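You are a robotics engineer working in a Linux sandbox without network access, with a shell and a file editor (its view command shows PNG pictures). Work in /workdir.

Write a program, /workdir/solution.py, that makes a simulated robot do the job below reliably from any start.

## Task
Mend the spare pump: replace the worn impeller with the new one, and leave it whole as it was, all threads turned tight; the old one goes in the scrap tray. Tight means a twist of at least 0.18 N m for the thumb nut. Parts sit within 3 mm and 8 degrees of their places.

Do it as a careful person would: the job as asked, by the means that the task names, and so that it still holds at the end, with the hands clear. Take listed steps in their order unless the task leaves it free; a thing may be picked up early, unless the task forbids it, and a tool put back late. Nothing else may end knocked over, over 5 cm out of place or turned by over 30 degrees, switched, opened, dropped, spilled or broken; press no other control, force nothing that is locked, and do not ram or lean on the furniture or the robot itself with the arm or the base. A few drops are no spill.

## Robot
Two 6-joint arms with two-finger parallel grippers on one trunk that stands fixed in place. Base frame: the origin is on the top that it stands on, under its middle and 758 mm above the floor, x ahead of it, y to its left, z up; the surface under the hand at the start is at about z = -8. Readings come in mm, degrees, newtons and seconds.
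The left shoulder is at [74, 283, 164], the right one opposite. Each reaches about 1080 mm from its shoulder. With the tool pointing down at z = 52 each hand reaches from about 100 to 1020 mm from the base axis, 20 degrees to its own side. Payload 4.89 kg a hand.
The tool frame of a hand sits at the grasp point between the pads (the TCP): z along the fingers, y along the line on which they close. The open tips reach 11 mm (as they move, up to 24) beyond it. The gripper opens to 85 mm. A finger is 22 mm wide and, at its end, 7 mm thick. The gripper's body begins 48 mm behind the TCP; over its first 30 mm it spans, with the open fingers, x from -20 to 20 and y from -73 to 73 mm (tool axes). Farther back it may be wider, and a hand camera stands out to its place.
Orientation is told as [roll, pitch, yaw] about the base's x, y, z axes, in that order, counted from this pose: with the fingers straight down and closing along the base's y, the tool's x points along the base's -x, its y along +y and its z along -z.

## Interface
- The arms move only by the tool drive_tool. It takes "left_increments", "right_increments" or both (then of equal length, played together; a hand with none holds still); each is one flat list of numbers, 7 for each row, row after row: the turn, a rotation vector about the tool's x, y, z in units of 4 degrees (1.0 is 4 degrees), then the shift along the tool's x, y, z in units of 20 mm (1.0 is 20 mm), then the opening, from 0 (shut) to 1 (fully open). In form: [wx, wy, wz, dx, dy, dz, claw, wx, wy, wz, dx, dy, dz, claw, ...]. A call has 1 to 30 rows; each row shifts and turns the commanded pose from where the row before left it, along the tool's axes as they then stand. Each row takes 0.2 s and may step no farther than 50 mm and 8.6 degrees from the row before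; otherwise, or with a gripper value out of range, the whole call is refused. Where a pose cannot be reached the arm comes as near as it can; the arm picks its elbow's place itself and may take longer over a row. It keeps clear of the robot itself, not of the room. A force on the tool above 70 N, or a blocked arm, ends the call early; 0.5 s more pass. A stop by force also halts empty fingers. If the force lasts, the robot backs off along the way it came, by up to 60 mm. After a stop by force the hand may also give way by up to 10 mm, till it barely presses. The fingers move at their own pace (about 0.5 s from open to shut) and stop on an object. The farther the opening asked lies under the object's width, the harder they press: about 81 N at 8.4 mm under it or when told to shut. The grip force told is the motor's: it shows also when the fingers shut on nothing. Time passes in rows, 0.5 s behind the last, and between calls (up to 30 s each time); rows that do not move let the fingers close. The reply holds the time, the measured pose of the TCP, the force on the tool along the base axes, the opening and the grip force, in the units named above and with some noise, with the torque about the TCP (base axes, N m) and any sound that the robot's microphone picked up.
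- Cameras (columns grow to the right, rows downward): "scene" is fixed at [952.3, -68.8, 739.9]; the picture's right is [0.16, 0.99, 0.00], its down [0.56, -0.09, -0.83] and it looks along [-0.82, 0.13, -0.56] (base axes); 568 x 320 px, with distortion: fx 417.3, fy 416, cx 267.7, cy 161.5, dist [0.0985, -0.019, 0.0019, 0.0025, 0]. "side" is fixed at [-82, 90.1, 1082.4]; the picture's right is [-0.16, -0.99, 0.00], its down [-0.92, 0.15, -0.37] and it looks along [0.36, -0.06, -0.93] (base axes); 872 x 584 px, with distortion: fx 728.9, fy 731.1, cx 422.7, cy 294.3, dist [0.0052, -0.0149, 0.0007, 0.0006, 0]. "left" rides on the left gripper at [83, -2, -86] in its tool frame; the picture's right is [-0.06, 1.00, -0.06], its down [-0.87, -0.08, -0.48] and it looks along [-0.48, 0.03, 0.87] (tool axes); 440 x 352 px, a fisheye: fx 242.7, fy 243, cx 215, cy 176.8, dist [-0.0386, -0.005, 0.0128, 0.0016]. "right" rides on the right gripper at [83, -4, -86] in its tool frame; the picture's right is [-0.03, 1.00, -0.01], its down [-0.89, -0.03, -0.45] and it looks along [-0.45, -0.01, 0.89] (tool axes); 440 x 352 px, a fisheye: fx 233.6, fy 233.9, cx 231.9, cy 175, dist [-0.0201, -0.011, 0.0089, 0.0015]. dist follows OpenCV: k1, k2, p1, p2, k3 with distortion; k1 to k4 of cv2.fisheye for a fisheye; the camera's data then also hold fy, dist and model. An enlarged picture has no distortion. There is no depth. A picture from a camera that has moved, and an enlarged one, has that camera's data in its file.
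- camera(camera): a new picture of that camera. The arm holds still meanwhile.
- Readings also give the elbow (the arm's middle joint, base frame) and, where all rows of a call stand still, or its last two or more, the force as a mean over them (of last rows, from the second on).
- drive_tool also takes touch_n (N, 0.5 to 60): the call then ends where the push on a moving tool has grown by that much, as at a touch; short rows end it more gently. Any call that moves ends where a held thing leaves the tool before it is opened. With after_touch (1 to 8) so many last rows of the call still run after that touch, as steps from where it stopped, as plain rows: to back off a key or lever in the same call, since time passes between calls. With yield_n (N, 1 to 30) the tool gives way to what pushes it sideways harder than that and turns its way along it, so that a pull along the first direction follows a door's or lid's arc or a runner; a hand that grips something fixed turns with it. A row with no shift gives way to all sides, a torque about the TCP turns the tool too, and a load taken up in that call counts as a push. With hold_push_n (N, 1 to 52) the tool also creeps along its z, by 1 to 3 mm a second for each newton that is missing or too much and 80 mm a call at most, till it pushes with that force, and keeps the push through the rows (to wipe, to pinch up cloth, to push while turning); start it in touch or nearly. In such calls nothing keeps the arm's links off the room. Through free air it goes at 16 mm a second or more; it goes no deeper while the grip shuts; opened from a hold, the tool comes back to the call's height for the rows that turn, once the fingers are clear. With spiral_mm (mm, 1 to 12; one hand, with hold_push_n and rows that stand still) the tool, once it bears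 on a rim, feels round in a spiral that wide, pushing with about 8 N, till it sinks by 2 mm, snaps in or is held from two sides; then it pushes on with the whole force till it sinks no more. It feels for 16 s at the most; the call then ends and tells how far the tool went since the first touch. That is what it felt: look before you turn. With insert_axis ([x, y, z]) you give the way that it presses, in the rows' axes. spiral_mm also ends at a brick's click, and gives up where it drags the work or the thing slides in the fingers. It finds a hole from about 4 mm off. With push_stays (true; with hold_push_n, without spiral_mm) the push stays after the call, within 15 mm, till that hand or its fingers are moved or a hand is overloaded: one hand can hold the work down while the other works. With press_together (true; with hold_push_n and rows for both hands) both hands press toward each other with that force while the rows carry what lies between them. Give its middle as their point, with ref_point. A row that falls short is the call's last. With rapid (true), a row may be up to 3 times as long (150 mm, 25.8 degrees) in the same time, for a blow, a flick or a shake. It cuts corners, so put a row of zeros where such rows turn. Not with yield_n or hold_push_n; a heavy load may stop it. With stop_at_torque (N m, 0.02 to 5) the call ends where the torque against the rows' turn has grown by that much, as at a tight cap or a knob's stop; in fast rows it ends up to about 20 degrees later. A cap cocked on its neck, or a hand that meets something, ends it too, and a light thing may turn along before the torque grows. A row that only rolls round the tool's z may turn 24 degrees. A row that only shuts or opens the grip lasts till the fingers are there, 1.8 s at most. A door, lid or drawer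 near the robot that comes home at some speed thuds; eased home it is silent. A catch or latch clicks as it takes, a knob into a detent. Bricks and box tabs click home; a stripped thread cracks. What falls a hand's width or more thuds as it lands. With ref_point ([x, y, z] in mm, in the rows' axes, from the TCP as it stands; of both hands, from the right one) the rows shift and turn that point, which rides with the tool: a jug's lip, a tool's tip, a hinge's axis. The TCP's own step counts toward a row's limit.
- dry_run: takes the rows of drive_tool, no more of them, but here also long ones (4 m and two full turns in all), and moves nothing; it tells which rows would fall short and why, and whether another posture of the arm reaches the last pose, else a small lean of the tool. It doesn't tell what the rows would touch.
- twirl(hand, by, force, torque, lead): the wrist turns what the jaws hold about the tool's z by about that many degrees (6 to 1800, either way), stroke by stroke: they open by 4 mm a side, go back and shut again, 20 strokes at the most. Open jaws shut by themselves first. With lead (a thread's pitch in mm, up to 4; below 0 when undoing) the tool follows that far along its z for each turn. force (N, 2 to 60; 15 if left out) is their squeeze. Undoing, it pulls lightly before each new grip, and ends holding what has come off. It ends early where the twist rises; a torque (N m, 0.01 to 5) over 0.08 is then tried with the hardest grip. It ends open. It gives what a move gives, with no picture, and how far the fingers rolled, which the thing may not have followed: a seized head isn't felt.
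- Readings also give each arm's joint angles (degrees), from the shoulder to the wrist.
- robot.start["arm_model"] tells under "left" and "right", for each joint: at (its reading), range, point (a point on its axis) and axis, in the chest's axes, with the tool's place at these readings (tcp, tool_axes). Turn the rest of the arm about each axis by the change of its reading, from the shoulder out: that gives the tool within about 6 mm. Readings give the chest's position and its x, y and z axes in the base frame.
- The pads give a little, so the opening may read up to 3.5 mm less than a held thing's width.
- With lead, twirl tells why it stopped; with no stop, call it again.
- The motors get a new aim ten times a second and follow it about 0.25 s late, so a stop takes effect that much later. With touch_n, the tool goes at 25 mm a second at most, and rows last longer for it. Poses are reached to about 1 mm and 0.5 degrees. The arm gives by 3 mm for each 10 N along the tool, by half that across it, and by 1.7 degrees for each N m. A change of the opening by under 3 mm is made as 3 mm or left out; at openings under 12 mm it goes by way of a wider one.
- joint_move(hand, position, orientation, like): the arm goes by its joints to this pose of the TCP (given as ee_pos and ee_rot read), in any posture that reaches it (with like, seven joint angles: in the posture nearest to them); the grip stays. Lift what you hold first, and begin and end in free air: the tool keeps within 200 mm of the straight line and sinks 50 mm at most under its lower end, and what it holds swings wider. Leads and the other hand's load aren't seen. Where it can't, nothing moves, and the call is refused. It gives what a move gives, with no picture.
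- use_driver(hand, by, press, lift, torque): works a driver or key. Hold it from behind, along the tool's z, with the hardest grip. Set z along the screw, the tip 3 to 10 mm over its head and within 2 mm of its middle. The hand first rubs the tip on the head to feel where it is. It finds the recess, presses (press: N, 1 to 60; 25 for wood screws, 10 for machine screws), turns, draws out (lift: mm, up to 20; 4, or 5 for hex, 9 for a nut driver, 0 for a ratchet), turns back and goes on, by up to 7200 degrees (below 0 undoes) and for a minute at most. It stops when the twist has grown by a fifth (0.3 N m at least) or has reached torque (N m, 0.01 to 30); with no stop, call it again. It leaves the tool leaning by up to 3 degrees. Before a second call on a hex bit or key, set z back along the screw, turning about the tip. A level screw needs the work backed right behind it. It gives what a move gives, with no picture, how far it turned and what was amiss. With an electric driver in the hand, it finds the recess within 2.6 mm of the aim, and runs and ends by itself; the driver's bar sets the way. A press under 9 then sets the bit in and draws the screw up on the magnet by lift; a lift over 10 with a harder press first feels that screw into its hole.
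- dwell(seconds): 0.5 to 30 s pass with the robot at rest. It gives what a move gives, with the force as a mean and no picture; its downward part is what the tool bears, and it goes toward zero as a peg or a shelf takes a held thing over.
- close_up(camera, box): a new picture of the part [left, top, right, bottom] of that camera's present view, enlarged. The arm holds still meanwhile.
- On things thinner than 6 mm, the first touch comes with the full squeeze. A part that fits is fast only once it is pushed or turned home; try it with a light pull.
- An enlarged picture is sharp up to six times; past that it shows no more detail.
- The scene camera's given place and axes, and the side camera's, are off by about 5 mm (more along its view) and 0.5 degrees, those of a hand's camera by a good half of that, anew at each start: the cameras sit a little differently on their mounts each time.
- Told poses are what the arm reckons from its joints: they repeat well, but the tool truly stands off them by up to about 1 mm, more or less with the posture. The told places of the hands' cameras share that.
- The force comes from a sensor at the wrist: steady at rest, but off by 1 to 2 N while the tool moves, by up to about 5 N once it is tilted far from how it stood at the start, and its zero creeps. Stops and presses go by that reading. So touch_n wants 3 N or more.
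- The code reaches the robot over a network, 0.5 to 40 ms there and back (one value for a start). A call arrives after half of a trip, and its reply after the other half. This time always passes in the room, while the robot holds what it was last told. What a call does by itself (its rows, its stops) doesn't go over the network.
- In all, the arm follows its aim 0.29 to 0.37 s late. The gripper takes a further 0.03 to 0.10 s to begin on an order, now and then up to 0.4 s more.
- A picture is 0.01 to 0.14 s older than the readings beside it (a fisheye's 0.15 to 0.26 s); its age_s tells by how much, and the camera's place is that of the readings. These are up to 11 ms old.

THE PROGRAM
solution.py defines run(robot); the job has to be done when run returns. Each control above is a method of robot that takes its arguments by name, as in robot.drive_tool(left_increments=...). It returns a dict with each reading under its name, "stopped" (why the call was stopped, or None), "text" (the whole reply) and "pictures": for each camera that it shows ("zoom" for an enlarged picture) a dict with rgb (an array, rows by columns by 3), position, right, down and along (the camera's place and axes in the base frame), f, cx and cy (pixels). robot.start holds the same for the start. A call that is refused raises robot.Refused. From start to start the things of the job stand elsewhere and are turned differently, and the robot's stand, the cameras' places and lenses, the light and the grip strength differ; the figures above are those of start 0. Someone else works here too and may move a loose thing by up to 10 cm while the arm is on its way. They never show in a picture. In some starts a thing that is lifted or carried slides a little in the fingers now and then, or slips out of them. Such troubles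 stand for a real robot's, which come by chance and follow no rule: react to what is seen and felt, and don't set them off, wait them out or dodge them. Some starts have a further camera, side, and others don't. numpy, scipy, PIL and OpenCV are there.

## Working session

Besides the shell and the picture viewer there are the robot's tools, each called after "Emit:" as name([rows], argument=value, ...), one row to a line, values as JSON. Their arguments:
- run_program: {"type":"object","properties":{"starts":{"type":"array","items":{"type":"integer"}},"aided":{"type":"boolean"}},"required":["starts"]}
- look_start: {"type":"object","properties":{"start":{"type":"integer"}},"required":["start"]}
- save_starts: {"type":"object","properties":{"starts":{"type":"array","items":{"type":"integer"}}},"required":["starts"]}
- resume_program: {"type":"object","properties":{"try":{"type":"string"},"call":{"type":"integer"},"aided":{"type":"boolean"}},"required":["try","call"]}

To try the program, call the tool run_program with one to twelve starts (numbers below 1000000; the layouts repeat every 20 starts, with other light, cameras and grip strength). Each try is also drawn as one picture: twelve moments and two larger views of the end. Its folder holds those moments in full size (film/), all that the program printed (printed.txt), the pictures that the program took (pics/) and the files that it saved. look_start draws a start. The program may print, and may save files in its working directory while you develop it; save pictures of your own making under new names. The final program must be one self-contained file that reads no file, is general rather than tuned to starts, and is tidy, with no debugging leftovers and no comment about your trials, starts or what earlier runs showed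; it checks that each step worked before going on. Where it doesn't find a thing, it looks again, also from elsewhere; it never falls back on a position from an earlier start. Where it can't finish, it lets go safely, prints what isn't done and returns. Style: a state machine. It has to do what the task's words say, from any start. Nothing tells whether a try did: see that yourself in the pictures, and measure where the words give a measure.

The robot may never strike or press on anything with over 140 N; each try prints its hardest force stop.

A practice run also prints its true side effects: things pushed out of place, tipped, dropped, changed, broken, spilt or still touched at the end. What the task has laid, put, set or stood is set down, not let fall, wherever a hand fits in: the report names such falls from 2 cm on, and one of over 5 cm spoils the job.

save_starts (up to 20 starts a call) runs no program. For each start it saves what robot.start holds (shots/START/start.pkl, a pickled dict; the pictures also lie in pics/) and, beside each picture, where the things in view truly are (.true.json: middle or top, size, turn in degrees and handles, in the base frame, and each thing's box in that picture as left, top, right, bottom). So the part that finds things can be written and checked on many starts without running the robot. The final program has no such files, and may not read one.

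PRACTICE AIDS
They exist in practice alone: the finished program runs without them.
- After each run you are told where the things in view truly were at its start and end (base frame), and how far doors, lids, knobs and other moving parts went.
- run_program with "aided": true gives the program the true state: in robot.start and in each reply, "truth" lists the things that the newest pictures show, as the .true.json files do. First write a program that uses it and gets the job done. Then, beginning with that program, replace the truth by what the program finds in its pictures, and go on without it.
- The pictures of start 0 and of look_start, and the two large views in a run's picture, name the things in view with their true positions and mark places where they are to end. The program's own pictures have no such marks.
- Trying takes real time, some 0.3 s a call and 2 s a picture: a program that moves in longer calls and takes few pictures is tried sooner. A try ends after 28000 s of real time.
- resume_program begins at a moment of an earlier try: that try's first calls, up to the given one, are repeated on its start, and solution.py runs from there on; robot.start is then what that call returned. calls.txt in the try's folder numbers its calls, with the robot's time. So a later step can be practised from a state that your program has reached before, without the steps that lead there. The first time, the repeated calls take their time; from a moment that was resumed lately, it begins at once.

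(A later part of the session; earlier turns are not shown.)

Emit:
run_program(starts=[0,3,9,17,19], aided=true)

```text
start 0: the program ran to its end; ended at 443 s after 233 calls; force stops 0; side effects: none; picture: runs/015_start0/film.png
truly, at the start (base frame, mm): spare pump foot middle [226.0, 86.0, 68.0], turned -146.0 degrees; impeller middle [204.0, -75.0, 13.0], turned 151.0 degrees; stage bowl middle [226.0, 86.0, 62.0], turned -146.0 degrees; stage bowl middle [226.0, 86.0, 91.0], turned -146.0 degrees; pump head middle [226.0, 86.0, 125.0], turned -146.0 degrees; thumb nut middle [265.0, 112.0, 135.0], turned 136.0 degrees; thumb nut middle [187.0, 60.0, 133.0], turned -44.0 degrees; scrap top [119.0, -225.0, 4.0], turned 80.0 degrees; spare pump leaflet middle [429.0, -286.0, 118.0], turned -107.0 degrees; grey primer tin middle [577.0, 124.0, 63.0], turned -66.0 degrees
truly, at the end (base frame, mm): spare pump foot middle [226.0, 85.0, 68.0], turned -146.0 degrees; impeller middle [226.0, 85.0, 59.0], turned 153.0 degrees; stage bowl middle [146.0, -25.0, 17.0], turned 123.0 degrees; impeller middle [146.0, -26.0, 13.0], turned 118.0 degrees; stage bowl middle [336.0, 164.0, 17.0], turned 158.0 degrees; pump head middle [316.0, 265.0, 23.0], turned 176.0 degrees; thumb nut middle [277.0, -5.0, 8.0], turned -139.0 degrees; thumb nut middle [197.0, 184.0, 8.0], turned -44.0 degrees; worn impeller middle [120.0, -226.0, 17.0], turned 90.0 degrees; scrap top [119.0, -226.0, 4.0], turned 80.0 degrees; grey primer tin middle [577.0, 124.0, 63.0], turned -66.0 degrees; pump parts board middle [240.0, 60.0, -4.0], turned -106.0 degrees
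END 233 Trouble('the impeller is not to be found')

start 3: the program ran to its end; ended at 454 s after 231 calls; force stops 0; side effects: none; picture: runs/015_start3/film.png
truly, at the start (base frame, mm): spare pump foot middle [240.0, 15.0, 62.0], turned -80.0 degrees; impeller middle [307.0, 235.0, 13.0], turned -66.0 degrees; stage bowl middle [240.0, 15.0, 57.0], turned -80.0 degrees; stage bowl middle [240.0, 15.0, 82.0], turned -80.0 degrees; pump head middle [240.0, 14.0, 114.0], turned -80.0 degrees; thumb nut middle [232.0, 60.0, 121.0], turned 19.0 degrees; thumb nut middle [248.0, -30.0, 120.0], turned -80.0 degrees; scrap top [189.0, -234.0, 4.0], turned -100.0 degrees; spare pump leaflet middle [487.0, -199.0, 115.0], turned -92.0 degrees; preserve jar middle [562.0, 510.0, 102.0], turned 5.0 degrees; scrap tray middle [189.0, -234.0, 13.0], turned -100.0 degrees
truly, at the end (base frame, mm): spare pump foot middle [241.0, 15.0, 62.0], turned -80.0 degrees; impeller middle [240.0, 15.0, 54.0], turned -78.0 degrees; stage bowl middle [341.0, 125.0, 16.0], turned 158.0 degrees; stage bowl middle [310.0, -155.0, 16.0], turned -54.0 degrees; pump head middle [231.0, 165.0, 22.0], turned -30.0 degrees; thumb nut middle [341.0, 54.0, 8.0], turned 61.0 degrees; thumb nut middle [251.0, -104.0, 8.0], turned 18.0 degrees; worn impeller middle [190.0, -234.0, 17.0], turned -90.0 degrees; scrap top [189.0, -234.0, 4.0], turned -100.0 degrees; scrap tray middle [189.0, -234.0, 13.0], turned -100.0 degrees; spare pump leaflet middle [487.0, -199.0, 115.0], turned -92.0 degrees; pump parts board middle [264.0, 67.0, -3.0], turned -94.0 degrees
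END 231 Trouble('the impeller is not to be found')

start 9: the program ran to its end; ended at 248 s after 93 calls; force stops 0; side effects: none; picture: runs/015_start9/film.png
truly, at the start (base frame, mm): spare pump foot middle [319.0, -28.0, 73.0], turned -78.0 degrees; impeller middle [252.0, 221.0, 19.0], turned -84.0 degrees; stage bowl middle [319.0, -28.0, 67.0], turned -78.0 degrees; stage bowl middle [319.0, -28.0, 95.0], turned -78.0 degrees; pump head middle [319.0, -28.0, 128.0], turned -78.0 degrees; thumb nut middle [308.0, 21.0, 135.0], turned -78.0 degrees; thumb nut middle [329.0, -77.0, 135.0], turned -78.0 degrees; scrap top [288.0, -260.0, 10.0], turned 94.0 degrees; spare pump leaflet middle [618.0, -238.0, 127.0], turned -85.0 degrees; pump parts board middle [318.0, 49.0, 2.0], turned -86.0 degrees; scrap tray middle [288.0, -260.0, 19.0], turned 94.0 degrees
truly, at the end (base frame, mm): spare pump foot middle [319.0, -28.0, 73.0], turned -78.0 degrees; impeller middle [275.0, 296.0, 19.0], turned -84.0 degrees; stage bowl middle [319.0, -29.0, 67.0], turned -77.0 degrees; stage bowl middle [320.0, -29.0, 95.0], turned -77.0 degrees; pump head middle [317.0, -27.0, 134.0], turned -78.0 degrees; thumb nut middle [310.0, 101.0, 14.0], turned -98.0 degrees; thumb nut middle [380.0, -148.0, 14.0], turned -36.0 degrees; scrap top [288.0, -260.0, 10.0], turned 94.0 degrees; pump parts board middle [318.0, 48.0, 2.0], turned -86.0 degrees; scrap tray middle [288.0, -260.0, 19.0], turned 94.0 degrees; spare pump leaflet middle [618.0, -238.0, 127.0], turned -85.0 degrees
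END 93 Trouble('the pump does not look as it should')

start 17: the program ran to its end; ended at 200 s after 101 calls; force stops 0; side effects: none; picture: runs/015_start17/film.png
truly, at the start (base frame, mm): spare pump foot middle [316.0, -8.0, 64.0], turned -61.0 degrees; impeller middle [207.0, 202.0, 17.0], turned 81.0 degrees; stage bowl middle [315.0, -8.0, 59.0], turned -61.0 degrees; stage bowl middle [315.0, -8.0, 83.0], turned -61.0 degrees; pump head middle [315.0, -8.0, 112.0], turned -61.0 degrees; thumb nut middle [294.0, 31.0, 120.0], turned -89.0 degrees; thumb nut middle [337.0, -47.0, 120.0], turned 52.0 degrees; scrap top [294.0, -268.0, 10.0], turned -161.0 degrees; tomato seedling middle [498.0, 186.0, 55.0], turned 159.0 degrees; spare pump leaflet middle [569.0, -102.0, 120.0], turned -77.0 degrees; pump parts board middle [288.0, 38.0, 2.0], turned -81.0 degrees
truly, at the end (base frame, mm): spare pump foot middle [381.0, -61.0, 62.0], turned 159.0 degrees; impeller middle [200.0, 204.0, 17.0], turned 79.0 degrees; stage bowl middle [381.0, -61.0, 58.0], turned 159.0 degrees; stage bowl middle [382.0, -61.0, 82.0], turned 159.0 degrees; pump head middle [384.0, -61.0, 111.0], turned 158.0 degrees; thumb nut middle [426.0, -76.0, 115.0], turned -125.0 degrees; thumb nut middle [343.0, -44.0, 119.0], turned 51.0 degrees; scrap top [270.0, -269.0, 10.0], turned -163.0 degrees; spare pump leaflet middle [569.0, -102.0, 120.0], turned -77.0 degrees; pump parts board middle [275.0, 38.0, 2.0], turned -83.0 degrees; scrap tray middle [270.0, -269.0, 19.0], turned -163.0 degrees; tomato seedling middle [498.0, 186.0, 55.0], turned 159.0 degrees
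END 101 Trouble('the pump does not look as it should')

start 19: the program ran to its end; ended at 170 s after 95 calls; force stops 0; side effects: none; picture: runs/015_start19/film.png
truly, at the start (base frame, mm): spare pump foot middle [322.0, -109.0, 62.0], turned -78.0 degrees; impeller middle [279.0, 22.0, 14.0], turned -132.0 degrees; stage bowl middle [321.0, -110.0, 57.0], turned -78.0 degrees; stage bowl middle [321.0, -110.0, 82.0], turned -78.0 degrees; pump head middle [321.0, -110.0, 112.0], turned -78.0 degrees; thumb nut middle [311.0, -63.0, 118.0], turned -78.0 degrees; thumb nut middle [331.0, -156.0, 118.0], turned -78.0 degrees; scrap top [283.0, -289.0, 6.0], turned 106.0 degrees; starch bottle middle [543.0, 106.0, 108.0], turned -137.0 degrees; putty carton middle [316.0, -500.0, 89.0], turned -31.0 degrees; spare pump leaflet middle [541.0, -234.0, 120.0], turned -85.0 degrees; scrap tray middle [283.0, -289.0, 14.0], turned 106.0 degrees
truly, at the end (base frame, mm): spare pump foot middle [385.0, -159.0, 61.0], turned 172.0 degrees; impeller middle [279.0, 21.0, 14.0], turned -132.0 degrees; stage bowl middle [385.0, -159.0, 56.0], turned 172.0 degrees; stage bowl middle [385.0, -159.0, 80.0], turned 172.0 degrees; pump head middle [386.0, -159.0, 110.0], turned 172.0 degrees; thumb nut middle [434.0, -165.0, 115.0], turned 158.0 degrees; thumb nut middle [340.0, -152.0, 118.0], turned 98.0 degrees; scrap top [283.0, -289.0, 6.0], turned 106.0 degrees; spare pump leaflet middle [553.0, -236.0, 120.0], turned -87.0 degrees; scrap tray middle [283.0, -289.0, 14.0], turned 106.0 degrees; pump parts board middle [286.0, 16.0, -2.0], turned -84.0 degrees; starch bottle middle [543.0, 106.0, 108.0], turned -137.0 degrees; putty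 carton middle [316.0, -500.0, 89.0], turned -31.0 degrees
END 95 Trouble('the pump does not look as it should')
```

```bash
cd /workdir; for s in 17 19; do echo "--- $s"; grep -v '==\|^right_\|^chest' runs/015_start$s/log.txt | cut -c1-330; done
```

```text
--- 17
[8 25] touch 132.39 132.29 [-0.4   0.64  2.7 ]
[11 32] touch 6.29 6.29 [-0.47  0.23  2.87]
[11 32] touch 132.29 6.29 [238.86 -68.68   0.  ]
[17 43] calib 0.86 [315.19  -7.89   6.29] 119.17 0.03 [0.93 0.9 ] [-2.48 -0.91  0.6   0.11  0.17 -0.35] [1.85 1.21]
[19 50] search [212.   201.     6.29] [[ 413. -284.   16.]
 [ 208.  199.   16.]
 [ 436. -207.   16.]
 [ 133.  424.   16.]]
[20 50] recognise impeller 0.91 [-1.33  2.74  0.1 ] 20.04
[22 53] recognise impeller 0.68 [ 0.33  0.28 -0.11] 22.83
[22 53] tint 0.33
[26 62] nut gripped [ 0.42 -0.03  0.56] [-0.28  0.41  1.24] -0.08 61.50
[27 66] run None -320.00 0.02
[32 77] nut gripped [0.12 0.07 0.06] [-0.14  0.16  0.83] -0.08 61.50
[33 80] run row 13: torque -243.90 -0.17
[38 90] nut gripped [ 0.36 -0.31  0.27] [0.55 2.47 0.7 ] -0.08 61.20
[39 93] run row 8: torque -156.30 -0.08
[44 102] nut gripped [0.12 0.17 1.21] [0.1  0.35 1.91] -0.08 61.90
[45 103] tight row 2: torque -1.40 -0.35
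[50 111] nut gripped [ 0.06 -0.51  0.49] [-0.84  1.12  0.92] 0.32 61.80
[51 118] tight row 22: torque -103.30 -0.21
[52 119] time_s: 119.1
left_ee_pos: [293.1, 31.8, 140.1]
left_ee_rot: [0.4, 0.3, -44.6]
left_contact_force: [-0.2, -0.1, 0.1]
left_mean force: [-0.19, -0.05, 0.11]
left_torque: [0.02, -0.02, -0.01]
left_width: 35.5
left_grasp_force: 0.2
left_joint angles: [42.0, 0.1, 0.0, 121.6, 121.5, 90.4, -2.5]
left_elbow: [56.0, 414.0, 588.9]
left joints allow a turn about the tool's z of: [170.0, -170.0]
[56 126] nut gripped [-0.28 -0.43 -0.79] [-0.87  0.43  1.25] -0.08 62.00
[62 135] 5 5:-0.19 10:-0.16 15:0.00 20:-0.06 25:-0.31 30:-0.01 61.60
[70 147] -5 -4:0.12 -9:0.32 -14:0.26 -19:0.28 -24:0.25 -29:0.28 -34:0.22 -39:0.32 60.90
[90 178] -10 -10:0.31 -20:0.37 -30:0.26 -40:0.28 -50:0.22 -61:0.17 -70:0.14 -81:0.15 -90:0.11 -100:0.05 -110:0.17 -120:0.41 -130:0.52 -140:0.42 -149:0.67 -159:0.75 -170:0.53 -179:0.63 -190:0.56 -199:0.66 62.00
[93 185] pump 0.30 [7.01 2.3  0.  ] -0.62
[101 200] pump again 0.53 [384.18 -60.12   6.17] 159.47
[101 200] Traceback (most recent call last):
  File "solution.py", line 47, in run
    state = job.step(state) if hasattr(job, 'step') else state()
                                                         ~~~~~^^
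  File "<string>", line 24, in choose
  File "mend", line 914, in check_pump
mend.Trouble: the pump does not look as it should

--- 19
[8 25] touch 132.49 132.49 [-0.33  0.72  3.03]
[11 33] touch 2.69 2.69 [-0.25  0.26  2.82]
[11 33] touch 132.49 2.69 [ 225.42 -118.86    0.  ]
[17 43] calib 0.84 [ 321.43 -109.55    2.69] 102.40 0.16 [0.99 0.93] [-5.66 -3.6  -0.62  0.09  0.37  0.03] [0.35 0.31]
[19 50] search [281.    23.     2.69] [[ 394. -306.   13.]
 [ 450. -209.   13.]
 [ 280.   19.   13.]
 [ 453. -335.   13.]
 [ 438. -121.   13.]]
[20 50] recognise impeller 0.91 [-0.68  2.64  0.07] 47.32
[22 54] recognise impeller 0.78 [-0.14  0.08  0.15] 46.95
[22 54] tint 0.28
[26 62] nut gripped [ 0.29 -0.64 -0.02] [-1.4  -0.2   0.93] -0.07 50.10
[27 63] run row 2: torque -2.30 -0.16
[32 71] nut gripped [ 0.07  0.17 -0.47] [-0.61  0.13  0.97] -0.07 60.00
[33 72] run row 2: torque -2.20 -0.12
[38 80] nut gripped [0.19 0.16 0.73] [-0.08  0.36  1.84] -0.07 59.90
[39 83] tight row 5: torque -21.60 -0.21
[44 91] nut gripped [-0.43  0.47  0.44] [-1.37  1.13  2.18] -0.37 59.80
[45 93] tight row 4: torque -14.60 -0.19
[46 94] time_s: 94.2
left_ee_pos: [312.0, -62.7, 139.7]
left_ee_rot: [0.3, -0.2, 37.6]
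left_contact_force: [-0.5, -0.3, -0.3]
left_mean force: [-0.2, 0.22, -0.04]
left_torque: [0.05, -0.08, 0.01]
left_width: 38.1
left_grasp_force: 0.1
left_joint angles: [48.3, 12.3, 0.0, 107.9, 119.9, 90.2, 86.0]
left_elbow: [114.9, 348.0, 578.9]
left joints allow a turn about the tool's z of: [260.0, -90.0]
[50 101] nut gripped [-0.31  0.16  0.73] [-3.08  2.7   2.67] -0.07 60.00
[56 110] 5 5:-0.08 10:-0.12 15:-0.06 20:-0.02 25:0.07 30:-0.07 60.40
[64 121] -5 -4:-0.02 -9:0.07 -15:0.11 -20:0.14 -24:0.18 -29:0.15 -34:0.20 -39:0.21 59.90
[84 150] -10 -10:0.20 -20:0.22 -30:0.17 -40:0.29 -50:0.13 -60:0.00 -70:0.11 -80:0.17 -90:0.27 -100:-0.09 -110:0.10 -120:0.41 -130:0.56 -140:0.56 -149:0.72 -159:0.82 -169:0.64 -180:0.59 -190:0.63 -199:0.74 57.30
[87 155] pump 0.31 [ 6.1   2.85 -0.01] 3.07
[95 170] pump again 0.61 [ 386.93 -158.34    2.52] 172.75
[95 170] Traceback (most recent call last):
  File "solution.py", line 47, in run
    state = job.step(state) if hasattr(job, 'step') else state()
                                                         ~~~~~^^
  File "<string>", line 24, in choose
  File "mend", line 914, in check_pump
mend.Trouble: the pump does not look as it should
```

```bash
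cd /workdir && ls -la . src dev runs | head -120 && wc -l src/*.py
```

```text
.:
total 100
drwxr-xr-x  8 agent agent  4096 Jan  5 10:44 .
drwxr-xr-x 22 root  root   4096 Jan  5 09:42 ..
drwxr-xr-x  2 agent agent  4096 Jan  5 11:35 dev
drwxr-xr-x  2 agent agent  4096 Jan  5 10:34 pics
drwxr-xr-x 40 agent agent  4096 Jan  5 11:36 runs
drwxr-xr-x 22 agent agent  4096 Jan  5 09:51 shots
-rw-r--r--  1 agent agent   618 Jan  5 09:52 show_truth.py
-rw-r--r--  1 agent agent 62839 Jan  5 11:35 solution.py
drwxr-xr-x  2 agent agent  4096 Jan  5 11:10 src
drwxr-xr-x  3 agent agent  4096 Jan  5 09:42 start0

dev:
total 24092
drwxr-xr-x 2 agent agent     4096 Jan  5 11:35 .
drwxr-xr-x 8 agent agent     4096 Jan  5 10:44 ..
-rw-r--r-- 1 agent agent     3634 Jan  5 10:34 base.py
-rw-r--r-- 1 agent agent     1136 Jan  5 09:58 e1.py
-rw-r--r-- 1 agent agent     1162 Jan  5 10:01 e2.py
-rw-r--r-- 1 agent agent     1109 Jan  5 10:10 e3.py
-rw-r--r-- 1 agent agent     1426 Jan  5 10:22 e4.py
-rw-r--r-- 1 agent agent     2062 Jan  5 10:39 e5.py
-rw-r--r-- 1 agent agent     2051 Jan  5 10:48 e6.py
-rw-r--r-- 1 agent agent 24487302 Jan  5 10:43 geo.pkl
-rw-r--r-- 1 agent agent     2732 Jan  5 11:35 harness.py
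-rw-r--r-- 1 agent agent    57715 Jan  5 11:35 mend.py
-rw-r--r-- 1 agent agent      558 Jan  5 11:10 mk.py
-rw-r--r-- 1 agent agent      121 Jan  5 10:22 p.sh
-rw-r--r-- 1 agent agent      210 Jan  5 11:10 p_nut.py
-rw-r--r-- 1 agent agent     1103 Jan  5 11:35 p_torque.py
-rw-r--r-- 1 agent agent     6724 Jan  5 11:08 pumps.pkl
-rw-r--r-- 1 agent agent      327 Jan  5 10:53 s1.py
-rw-r--r-- 1 agent agent     1323 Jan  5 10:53 s2.py
-rw-r--r-- 1 agent agent      728 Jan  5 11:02 s3.py
-rw-r--r-- 1 agent agent      175 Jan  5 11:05 s4.py
-rw-r--r-- 1 agent agent      735 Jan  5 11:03 s5.py
-rw-r--r-- 1 agent agent     1848 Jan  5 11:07 s6.py
-rw-r--r-- 1 agent agent      281 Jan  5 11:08 s7.py
-rw-r--r-- 1 agent agent      506 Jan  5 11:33 s8.py
-rw-r--r-- 1 agent agent      878 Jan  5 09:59 sheet.py
-rw-r--r-- 1 agent agent      288 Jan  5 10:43 v0.py
-rw-r--r-- 1 agent agent      760 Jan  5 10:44 v1.py
-rw-r--r-- 1 agent agent     2283 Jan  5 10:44 v2.py
-rw-r--r-- 1 agent agent     1172 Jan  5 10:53 vis.py

runs:
total 160
drwxr-xr-x 40 agent agent 4096 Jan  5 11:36 .
drwxr-xr-x  8 agent agent 4096 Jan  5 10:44 ..
drwxr-xr-x  4 agent agent 4096 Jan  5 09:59 002_start0
drwxr-xr-x  4 agent agent 4096 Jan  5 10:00 003_start0
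drwxr-xr-x  4 agent agent 4096 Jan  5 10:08 004_start0
drwxr-xr-x  4 agent agent 4096 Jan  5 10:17 005_start0
drwxr-xr-x  4 agent agent 4096 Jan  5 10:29 006_start0
drwxr-xr-x  4 agent agent 4096 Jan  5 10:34 007_start0
drwxr-xr-x  4 agent agent 4096 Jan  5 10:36 008_start0
drwxr-xr-x  4 agent agent 4096 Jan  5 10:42 009_start0
drwxr-xr-x  4 agent agent 4096 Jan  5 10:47 010_start10
drwxr-xr-x  4 agent agent 4096 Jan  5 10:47 010_start15
drwxr-xr-x  4 agent agent 4096 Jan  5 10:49 011_start13
drwxr-xr-x  4 agent agent 4096 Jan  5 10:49 011_start15
drwxr-xr-x  4 agent agent 4096 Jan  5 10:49 011_start6
drwxr-xr-x  4 agent agent 4096 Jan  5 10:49 011_start7
drwxr-xr-x  4 agent agent 4096 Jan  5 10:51 012_start0
drwxr-xr-x  4 agent agent 4096 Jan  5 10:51 012_start1
drwxr-xr-x  4 agent agent 4096 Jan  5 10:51 012_start10
drwxr-xr-x  4 agent agent 4096 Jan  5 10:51 012_start11
drwxr-xr-x  4 agent agent 4096 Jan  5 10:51 012_start12
drwxr-xr-x  4 agent agent 4096 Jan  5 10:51 012_start14
drwxr-xr-x  4 agent agent 4096 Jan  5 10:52 012_start2
drwxr-xr-x  4 agent agent 4096 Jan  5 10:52 012_start3
drwxr-xr-x  4 agent agent 4096 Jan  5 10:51 012_start4
drwxr-xr-x  4 agent agent 4096 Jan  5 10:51 012_start5
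drwxr-xr-x  4 agent agent 4096 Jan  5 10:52 012_start8
drwxr-xr-x  4 agent agent 4096 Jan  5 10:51 012_start9
drwxr-xr-x  4 agent agent 4096 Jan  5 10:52 013_start16
drwxr-xr-x  4 agent agent 4096 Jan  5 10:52 013_start17
drwxr-xr-x  4 agent agent 4096 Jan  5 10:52 013_start18
drwxr-xr-x  4 agent agent 4096 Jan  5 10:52 013_start19
drwxr-xr-x  4 agent agent 4096 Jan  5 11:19 014_start17
drwxr-xr-x  4 agent agent 4096 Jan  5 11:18 014_start19
drwxr-xr-x  4 agent agent 4096 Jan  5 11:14 014_start9
drwxr-xr-x  4 agent agent 4096 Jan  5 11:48 015_start0
drwxr-xr-x  4 agent agent 4096 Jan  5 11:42 015_start17
drwxr-xr-x  4 agent agent 4096 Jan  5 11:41 015_start19
drwxr-xr-x  4 agent agent 4096 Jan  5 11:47 015_start3
drwxr-xr-x  4 agent agent 4096 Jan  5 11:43 015_start9

src:
total 80
drwxr-xr-x 2 agent agent  4096 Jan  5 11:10 .
drwxr-xr-x 8 agent agent  4096 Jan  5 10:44 ..
-rw-r--r-- 1 agent agent    89 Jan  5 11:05 a_head.py
-rw-r--r-- 1 agent agent  8379 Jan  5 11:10 b_geometry.py
-rw-r--r-- 1 agent agent  4061 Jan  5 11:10 c_parts.py
-rw-r--r-- 1 agent agent  8973 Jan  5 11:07 d_vision.py
-rw-r--r-- 1 agent agent  3738 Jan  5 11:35 d_vision2.py
-rw-r--r-- 1 agent agent  6077 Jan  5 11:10 e_arm.py
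-rw-r--r-- 1 agent agent 26398 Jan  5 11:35 f_job.py
    8 src/a_head.py
  229 src/b_geometry.py
  103 src/c_parts.py
  171 src/d_vision.py
   65 src/d_vision2.py
  136 src/e_arm.py
  502 src/f_job.py
 1214 total
```

```bash
cd /workdir && cat src/a_head.py src/b_geometry.py src/c_parts.py
```

```text
import math
from dataclasses import dataclass, replace

import cv2
import numpy as np



# ---------------------------------------------------------------- geometry

UP = np.array([0.0, 0.0, 1.0])
TOOL_DOWN = np.diag([-1.0, 1.0, -1.0])


def wrap(angle, period=360.0):
    return (angle + period / 2) % period - period / 2


def unit(v):
    return v / (np.linalg.norm(v, axis=-1, keepdims=True) + 1e-12)


def heading(angle):
    return np.array([math.cos(math.radians(angle)), math.sin(math.radians(angle)), 0.0])


def bearing(v):
    return math.degrees(math.atan2(v[1], v[0]))


def apart(a, b):
    """Distance between two points as seen from above."""
    return math.hypot(a[0] - b[0], a[1] - b[1])


def at_height(point, z):
    return np.array([point[0], point[1], z], float)


def turned(vector):
    """Rotation matrix of a rotation vector in degrees."""
    return cv2.Rodrigues(np.radians(np.asarray(vector, float)))[0]


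def spun(yaw):
    return turned([0.0, 0.0, yaw])


def tool_axes(yaw, pitch=0.0, roll=0.0):
    return spun(yaw) @ turned([0.0, pitch, 0.0]) @ turned([roll, 0.0, 0.0]) @ TOOL_DOWN


def tool_angles(axes, near_yaw):
    """Yaw, pitch and roll of tool axes, with the yaw that is nearest to the given one."""
    turn = axes @ TOOL_DOWN
    pitch, roll = np.degrees([-math.asin(turn[2, 0]), math.atan2(turn[2, 1], turn[2, 2])])
    return near_yaw + wrap(bearing(turn[:, 0]) - near_yaw), pitch, roll


def tip_reach(width):
    """How far the fingertips stand beyond the TCP at this opening."""
    return 23.8 - 57.15 * (1 - math.sqrt(1 - (width / 114.3 - 0.1) ** 2))


class Circle:
    def __init__(self, radius, x=0.0):
        self.radius, self.centre = radius, np.array([x, 0.0])

    def depth(self, xy):
        return self.radius - np.hypot(xy[..., 0] - self.centre[0], xy[..., 1])

    def border(self, step):
        angle = np.linspace(0, 2 * np.pi, max(20, int(2 * np.pi * self.radius / step)), endpoint=False)
        normal = np.c_[np.cos(angle), np.sin(angle)]
        return self.centre + self.radius * normal, normal

    def flanks(self, eye):
        """The two points of the outline that bound it as seen from the eye, with their normals."""
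        offset = eye - self.centre
        if np.linalg.norm(offset) < 1.5 * self.radius:
            return []
        swing = math.degrees(math.acos(self.radius / np.linalg.norm(offset)))
        normals = [heading(bearing(offset) + side * swing)[:2] for side in (-1, 1)]
        return [(self.centre + self.radius * n, n) for n in normals]


class Polygon:
    """Convex outline, corners counter-clockwise."""

    def __init__(self, corners):
        self.corners = np.array(corners, float)
        self.sides = np.roll(self.corners, -1, 0) - self.corners
        self.normals = unit(self.sides[:, ::-1] * [1, -1])
        self.offsets = (self.corners * self.normals).sum(1)

    def depth(self, xy):
        return (self.offsets - xy @ self.normals.T).min(-1)

    def border(self, step):
        points, normals = [], []
        for corner, side, normal in zip(self.corners, self.sides, self.normals):
            count = max(8, int(np.linalg.norm(side) / step))
            points.append(corner + np.outer((np.arange(count) + 1) / (count + 1), side))
            normals.append(np.tile(normal, (count, 1)))
        return np.vstack(points), np.vstack(normals)

    def flanks(self, eye):
        return []


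def rectangle(half_x, half_y, y=0.0):
    return Polygon([(-half_x, y - half_y), (half_x, y - half_y), (half_x, y + half_y), (-half_x, y + half_y)])


def hexagon(apothem):
    return Polygon([heading(60 * k)[:2] * apothem / math.cos(math.pi / 6) for k in range(6)])


@dataclass
class Prism:
    outline: object
    low: float
    high: float
    holes: tuple = ()
    shows: tuple = ("low", "high", "flanks")  # which of its edges are there to be seen


class Shape:
    """A union of upright prisms, with the edges that a camera can see on it."""

    def __init__(self, step, *prisms, ridges=()):
        self.step, self.prisms = step, prisms
        self.height = max(prism.high for prism in prisms)
        rims = [self._rim(outline, z) for prism in prisms for outline in (prism.outline, *prism.holes)
                for end, z in (("low", prism.low), ("high", prism.high)) if end in prism.shows]
        rims += [np.stack([line, unit(np.gradient(line, axis=0)), np.tile(UP, (len(line), 1))], 1) for line in ridges]
        self.rims = np.vstack(rims + [np.zeros((0, 3, 3))])

    def contains(self, points):
        inside = np.zeros(points.shape[:-1], bool)
        for prism in self.prisms:
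            level = (points[..., 2] > prism.low) & (points[..., 2] <= prism.high)
            xy = points[level][:, :2]
            solid = prism.outline.depth(xy) > 0
            for hole in prism.holes:
                solid &= hole.depth(xy) < 0
            inside[level] |= solid
        return inside

    def distance(self, points):
        z = points[..., 2]
        return np.min([np.hypot(np.minimum(prism.outline.depth(points[..., :2]), 0), np.clip(z, prism.low, prism.high) - z)
                       for prism in self.prisms], 0)

    def _rim(self, outline, z):
        """Rows of (point, tangent, direction into free air) where the outline at z is a real edge."""
        xy, normal = outline.border(self.step)
        point, normal = np.c_[xy, np.full(len(xy), z)], np.c_[normal, np.zeros(len(xy))]
        around = np.stack([a * normal + b * UP for a in (-1, 1) for b in (-1, 1)])
        free = ~self.contains(point + 0.05 * around)
        outward = unit((around * free[..., None]).sum(0))
        return np.stack([point, np.cross(UP, normal), outward], 1)[free.sum(0) % 2 == 1]

    def edges(self, eye):
        flanks = [[(*xy, z), UP, (*normal, 0.0)] for prism in self.prisms if "flanks" in prism.shows
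                  for xy, normal in prism.outline.flanks(eye[:2])
                  for z in np.arange(prism.low + 1, prism.high - 1, 2 * self.step)]
        return np.vstack([self.rims, np.array(flanks, float).reshape(-1, 3, 3)])


@dataclass
class Body:
    """A shape at a place: the middle of its underside, its axes, and its size along them."""
    shape: Shape
    origin: np.ndarray
    axes: np.ndarray
    scale: np.ndarray
    riders: tuple = ()  # bodies that go with it, given from its origin along its axes

    @property
    def whole(self):
        return [self, *(rider.out_of(self.origin, self.axes) for rider in self.riders)]

    def to_world(self, points):
        return self.origin + (np.asarray(points, float) * self.scale) @ self.axes.T

    def to_own(self, points):
        return (points - self.origin) @ self.axes / self.scale

    def on_axis(self, z):
        return self.to_world([0.0, 0.0, z])

    @property
    def top(self):
        return self.on_axis(self.shape.height)

    @property
    def middle(self):
        return self.on_axis(self.shape.height / 2)

    @property
    def yaw(self):
        return bearing(self.axes[:, 0])

    @property
    def tilt(self):
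        return math.degrees(math.acos(np.clip(self.axes[2, 2], -1, 1)))

    def moved(self, shift=(0.0, 0.0, 0.0), turn=(0.0, 0.0, 0.0)):
        """The body turned about its middle, then shifted."""
        rotation, middle = turned(turn), self.middle
        return replace(self, origin=middle + shift + rotation @ (self.origin - middle), axes=rotation @ self.axes)

    def out_of(self, origin, axes):
        """The body, given in that frame, in the frame's surroundings."""
        return replace(self, origin=origin + axes @ self.origin, axes=axes @ self.axes)

    def into(self, origin, axes):
        return self.out_of(-axes.T @ origin, axes.T)


def fingers_shape(width):
    half, reach = width / 2, tip_reach(width)
    prisms = [Prism(rectangle(22, 45), -90, -46, shows=())]
    for side in (-1, 1):
        prisms.append(Prism(rectangle(12, 8, side * (half + 7.4)), -22, reach + 1, shows=()))
        prisms.append(Prism(rectangle(20, 19, side * (half + 18)), -60, reach - 37, shows=()))
    return Shape(1.0, *prisms)


def hand_balls(width):
    """Balls (x, y, z, radius) that fill the hand, in its own frame; the last is its camera."""
    fingers = [(0, side * (width / 2 + out), z, radius) for side in (-1, 1)
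               for out, z, radius in ((2, 14, 11), (7, -8, 15), (16, -35, 24))]
    return np.array([*fingers, (0, 0, -90, 42), (0, 0, -135, 42), (50, 0, -105, 25), (83, 0, -92, 30)], float)


# ---------------------------------------------------------------- the parts, at their usual size in mm

ROD_X = 47.9           # tie rods, either side of the shaft
ROD_TOP = 129.8
SHAFT_TOP = 105.4
STAGE_SEATS = (43.1, 70.05)
HEAD_SEAT = 97.0
NUT_SEAT = 117.6


def vane_edges():
    radii = np.arange(10.5, 18.6, 1.0)
    sides = (np.interp(radii, (10, 14, 19), angles) for angles in ((13, 30.5, 54), (4.5, 25, 48.7)))
    return [np.array([r * heading(a + 60 * k) + 16 * UP for r, a in zip(radii, side)])
            for side in sides for k in range(6)]


FOOT = Shape(
    2.5,
    Prism(rectangle(69, 48.3), 0, 13.2, shows=("high",)),
    Prism(Circle(33), 13.2, 37.5, shows=("high", "flanks")),
    Prism(Circle(27.4), 37.5, 43.2, shows=("high",)),
    Prism(Circle(21.2), 43.2, 46.7, (Circle(16.4),), ("high",)),
    Prism(Circle(19.9), 46.7, 49, (Circle(16.4),), ("high",)),
    Prism(Circle(5.3), 43.2, 101, shows=()),
    Prism(hexagon(2.4), 101, SHAFT_TOP, shows=("high",)),
    *(Prism(Circle(3.6, x), 13.2, ROD_TOP - 1.5, shows=("flanks",)) for x in (-ROD_X, ROD_X)),
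    *(Prism(Circle(2.6, x), ROD_TOP - 1.5, ROD_TOP, shows=("high",)) for x in (-ROD_X, ROD_X)))
IMPELLER = Shape(
    1.5,
    Prism(Circle(15), 0, 7, (hexagon(4.95),)),
    Prism(Circle(19.7), 7, 9.5, (hexagon(4.95),)),
    Prism(Circle(9), 9.5, 16, (hexagon(4.95),), ()),
    Prism(Circle(8.9), 16, 26.1, (hexagon(4.95),)),
    ridges=vane_edges())
BOWL = Shape(
    2.0,
    Prism(Circle(25.75), 0, 23, (Circle(21.7),)),
    Prism(Circle(25.75), 23, 25.7, (Circle(10.4),)),
    Prism(Circle(25.75), 25.7, 26.9, (Circle(11.3),), ("high",)),
    Prism(Circle(21.2), 26.9, 30.5, (Circle(16.4),), ("high",)),
    Prism(Circle(19.8), 30.5, 32.6, (Circle(16.4),), ("high",)))
HEAD = Shape(
    2.0,
    Prism(Circle(25.75), 0, 11.5, (Circle(21.8),)),
    Prism(rectangle(61.5, 26.5), 11.5, 20.5, (Circle(4.5, -ROD_X), Circle(4.5, ROD_X))),
    Prism(Circle(11.8), 20.5, 43.3, (Circle(7.4),), ("high", "flanks")))
NUT = Shape(
    1.2,
    Prism(Circle(7.5), 0, 4.8, (Circle(4.05),)),
    Prism(Circle(12.35), 4.8, 15.3, (Circle(4.05),)),
    Prism(Circle(11.85), 15.3, 16.1, (Circle(4.5),), ("high",)))
TRAY = Shape(5.0, Prism(Circle(68), 0, 28, shows=()))


@dataclass
class Kind:
    """How one kind of part is handled."""
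    name: str
    shape: Shape
    symmetry: float   # the turn after which it looks and fits the same; 0 if it is round
    width: float      # where the pads take it
    tips: float       # height of the fingertips above its underside
    radius: float     # of the room that it needs
    entry: float      # height on the pump at which its underside begins to thread on

    def turns(self, step):
        return np.arange(0, max(self.symmetry, 1), step)


THUMB_NUT = Kind("thumb nut", NUT, 0, 24.7, 5.0, 13, ROD_TOP)
PUMP_HEAD = Kind("pump head", HEAD, 180, 53.0, 9.5, 67, ROD_TOP - 11.5)
STAGE_BOWL = Kind("stage bowl", BOWL, 0, 51.5, 12.0, 26, SHAFT_TOP)
STAGE_IMPELLER = Kind("impeller", IMPELLER, 60, 17.8, 17.2, 20, SHAFT_TOP)


@dataclass(eq=False)
class Part:
    kind: Kind
    seat: np.ndarray   # where it belongs, in the foot's own frame
    slack: float = 0.0  # how far above that it sits
    body: Body = None  # where it was last seen off the pump
    worn: bool = False


def pump_parts():
    """The parts that stand on the foot, in the order of assembly."""
    stages = [Part(kind, seat * UP) for seat in STAGE_SEATS for kind in (STAGE_IMPELLER, STAGE_BOWL)]
    nuts = [Part(THUMB_NUT, np.array([x, 0.0, NUT_SEAT]), slack=1.0) for x in (-ROD_X, ROD_X)]
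    return [*stages, Part(PUMP_HEAD, HEAD_SEAT * UP), *nuts]


def assembled(foot, parts):
    """The foot with those of the parts on it that can be seen."""
    shown = [part for part in parts if part.kind is not STAGE_IMPELLER or part in parts[-2:]]
    return replace(foot, riders=tuple(
        Body(part.kind.shape, part.seat * foot.scale + part.slack * UP, np.eye(3), foot.scale) for part in shown))


def sized(wide, tall):
    return np.array([wide, wide, tall], float)
```

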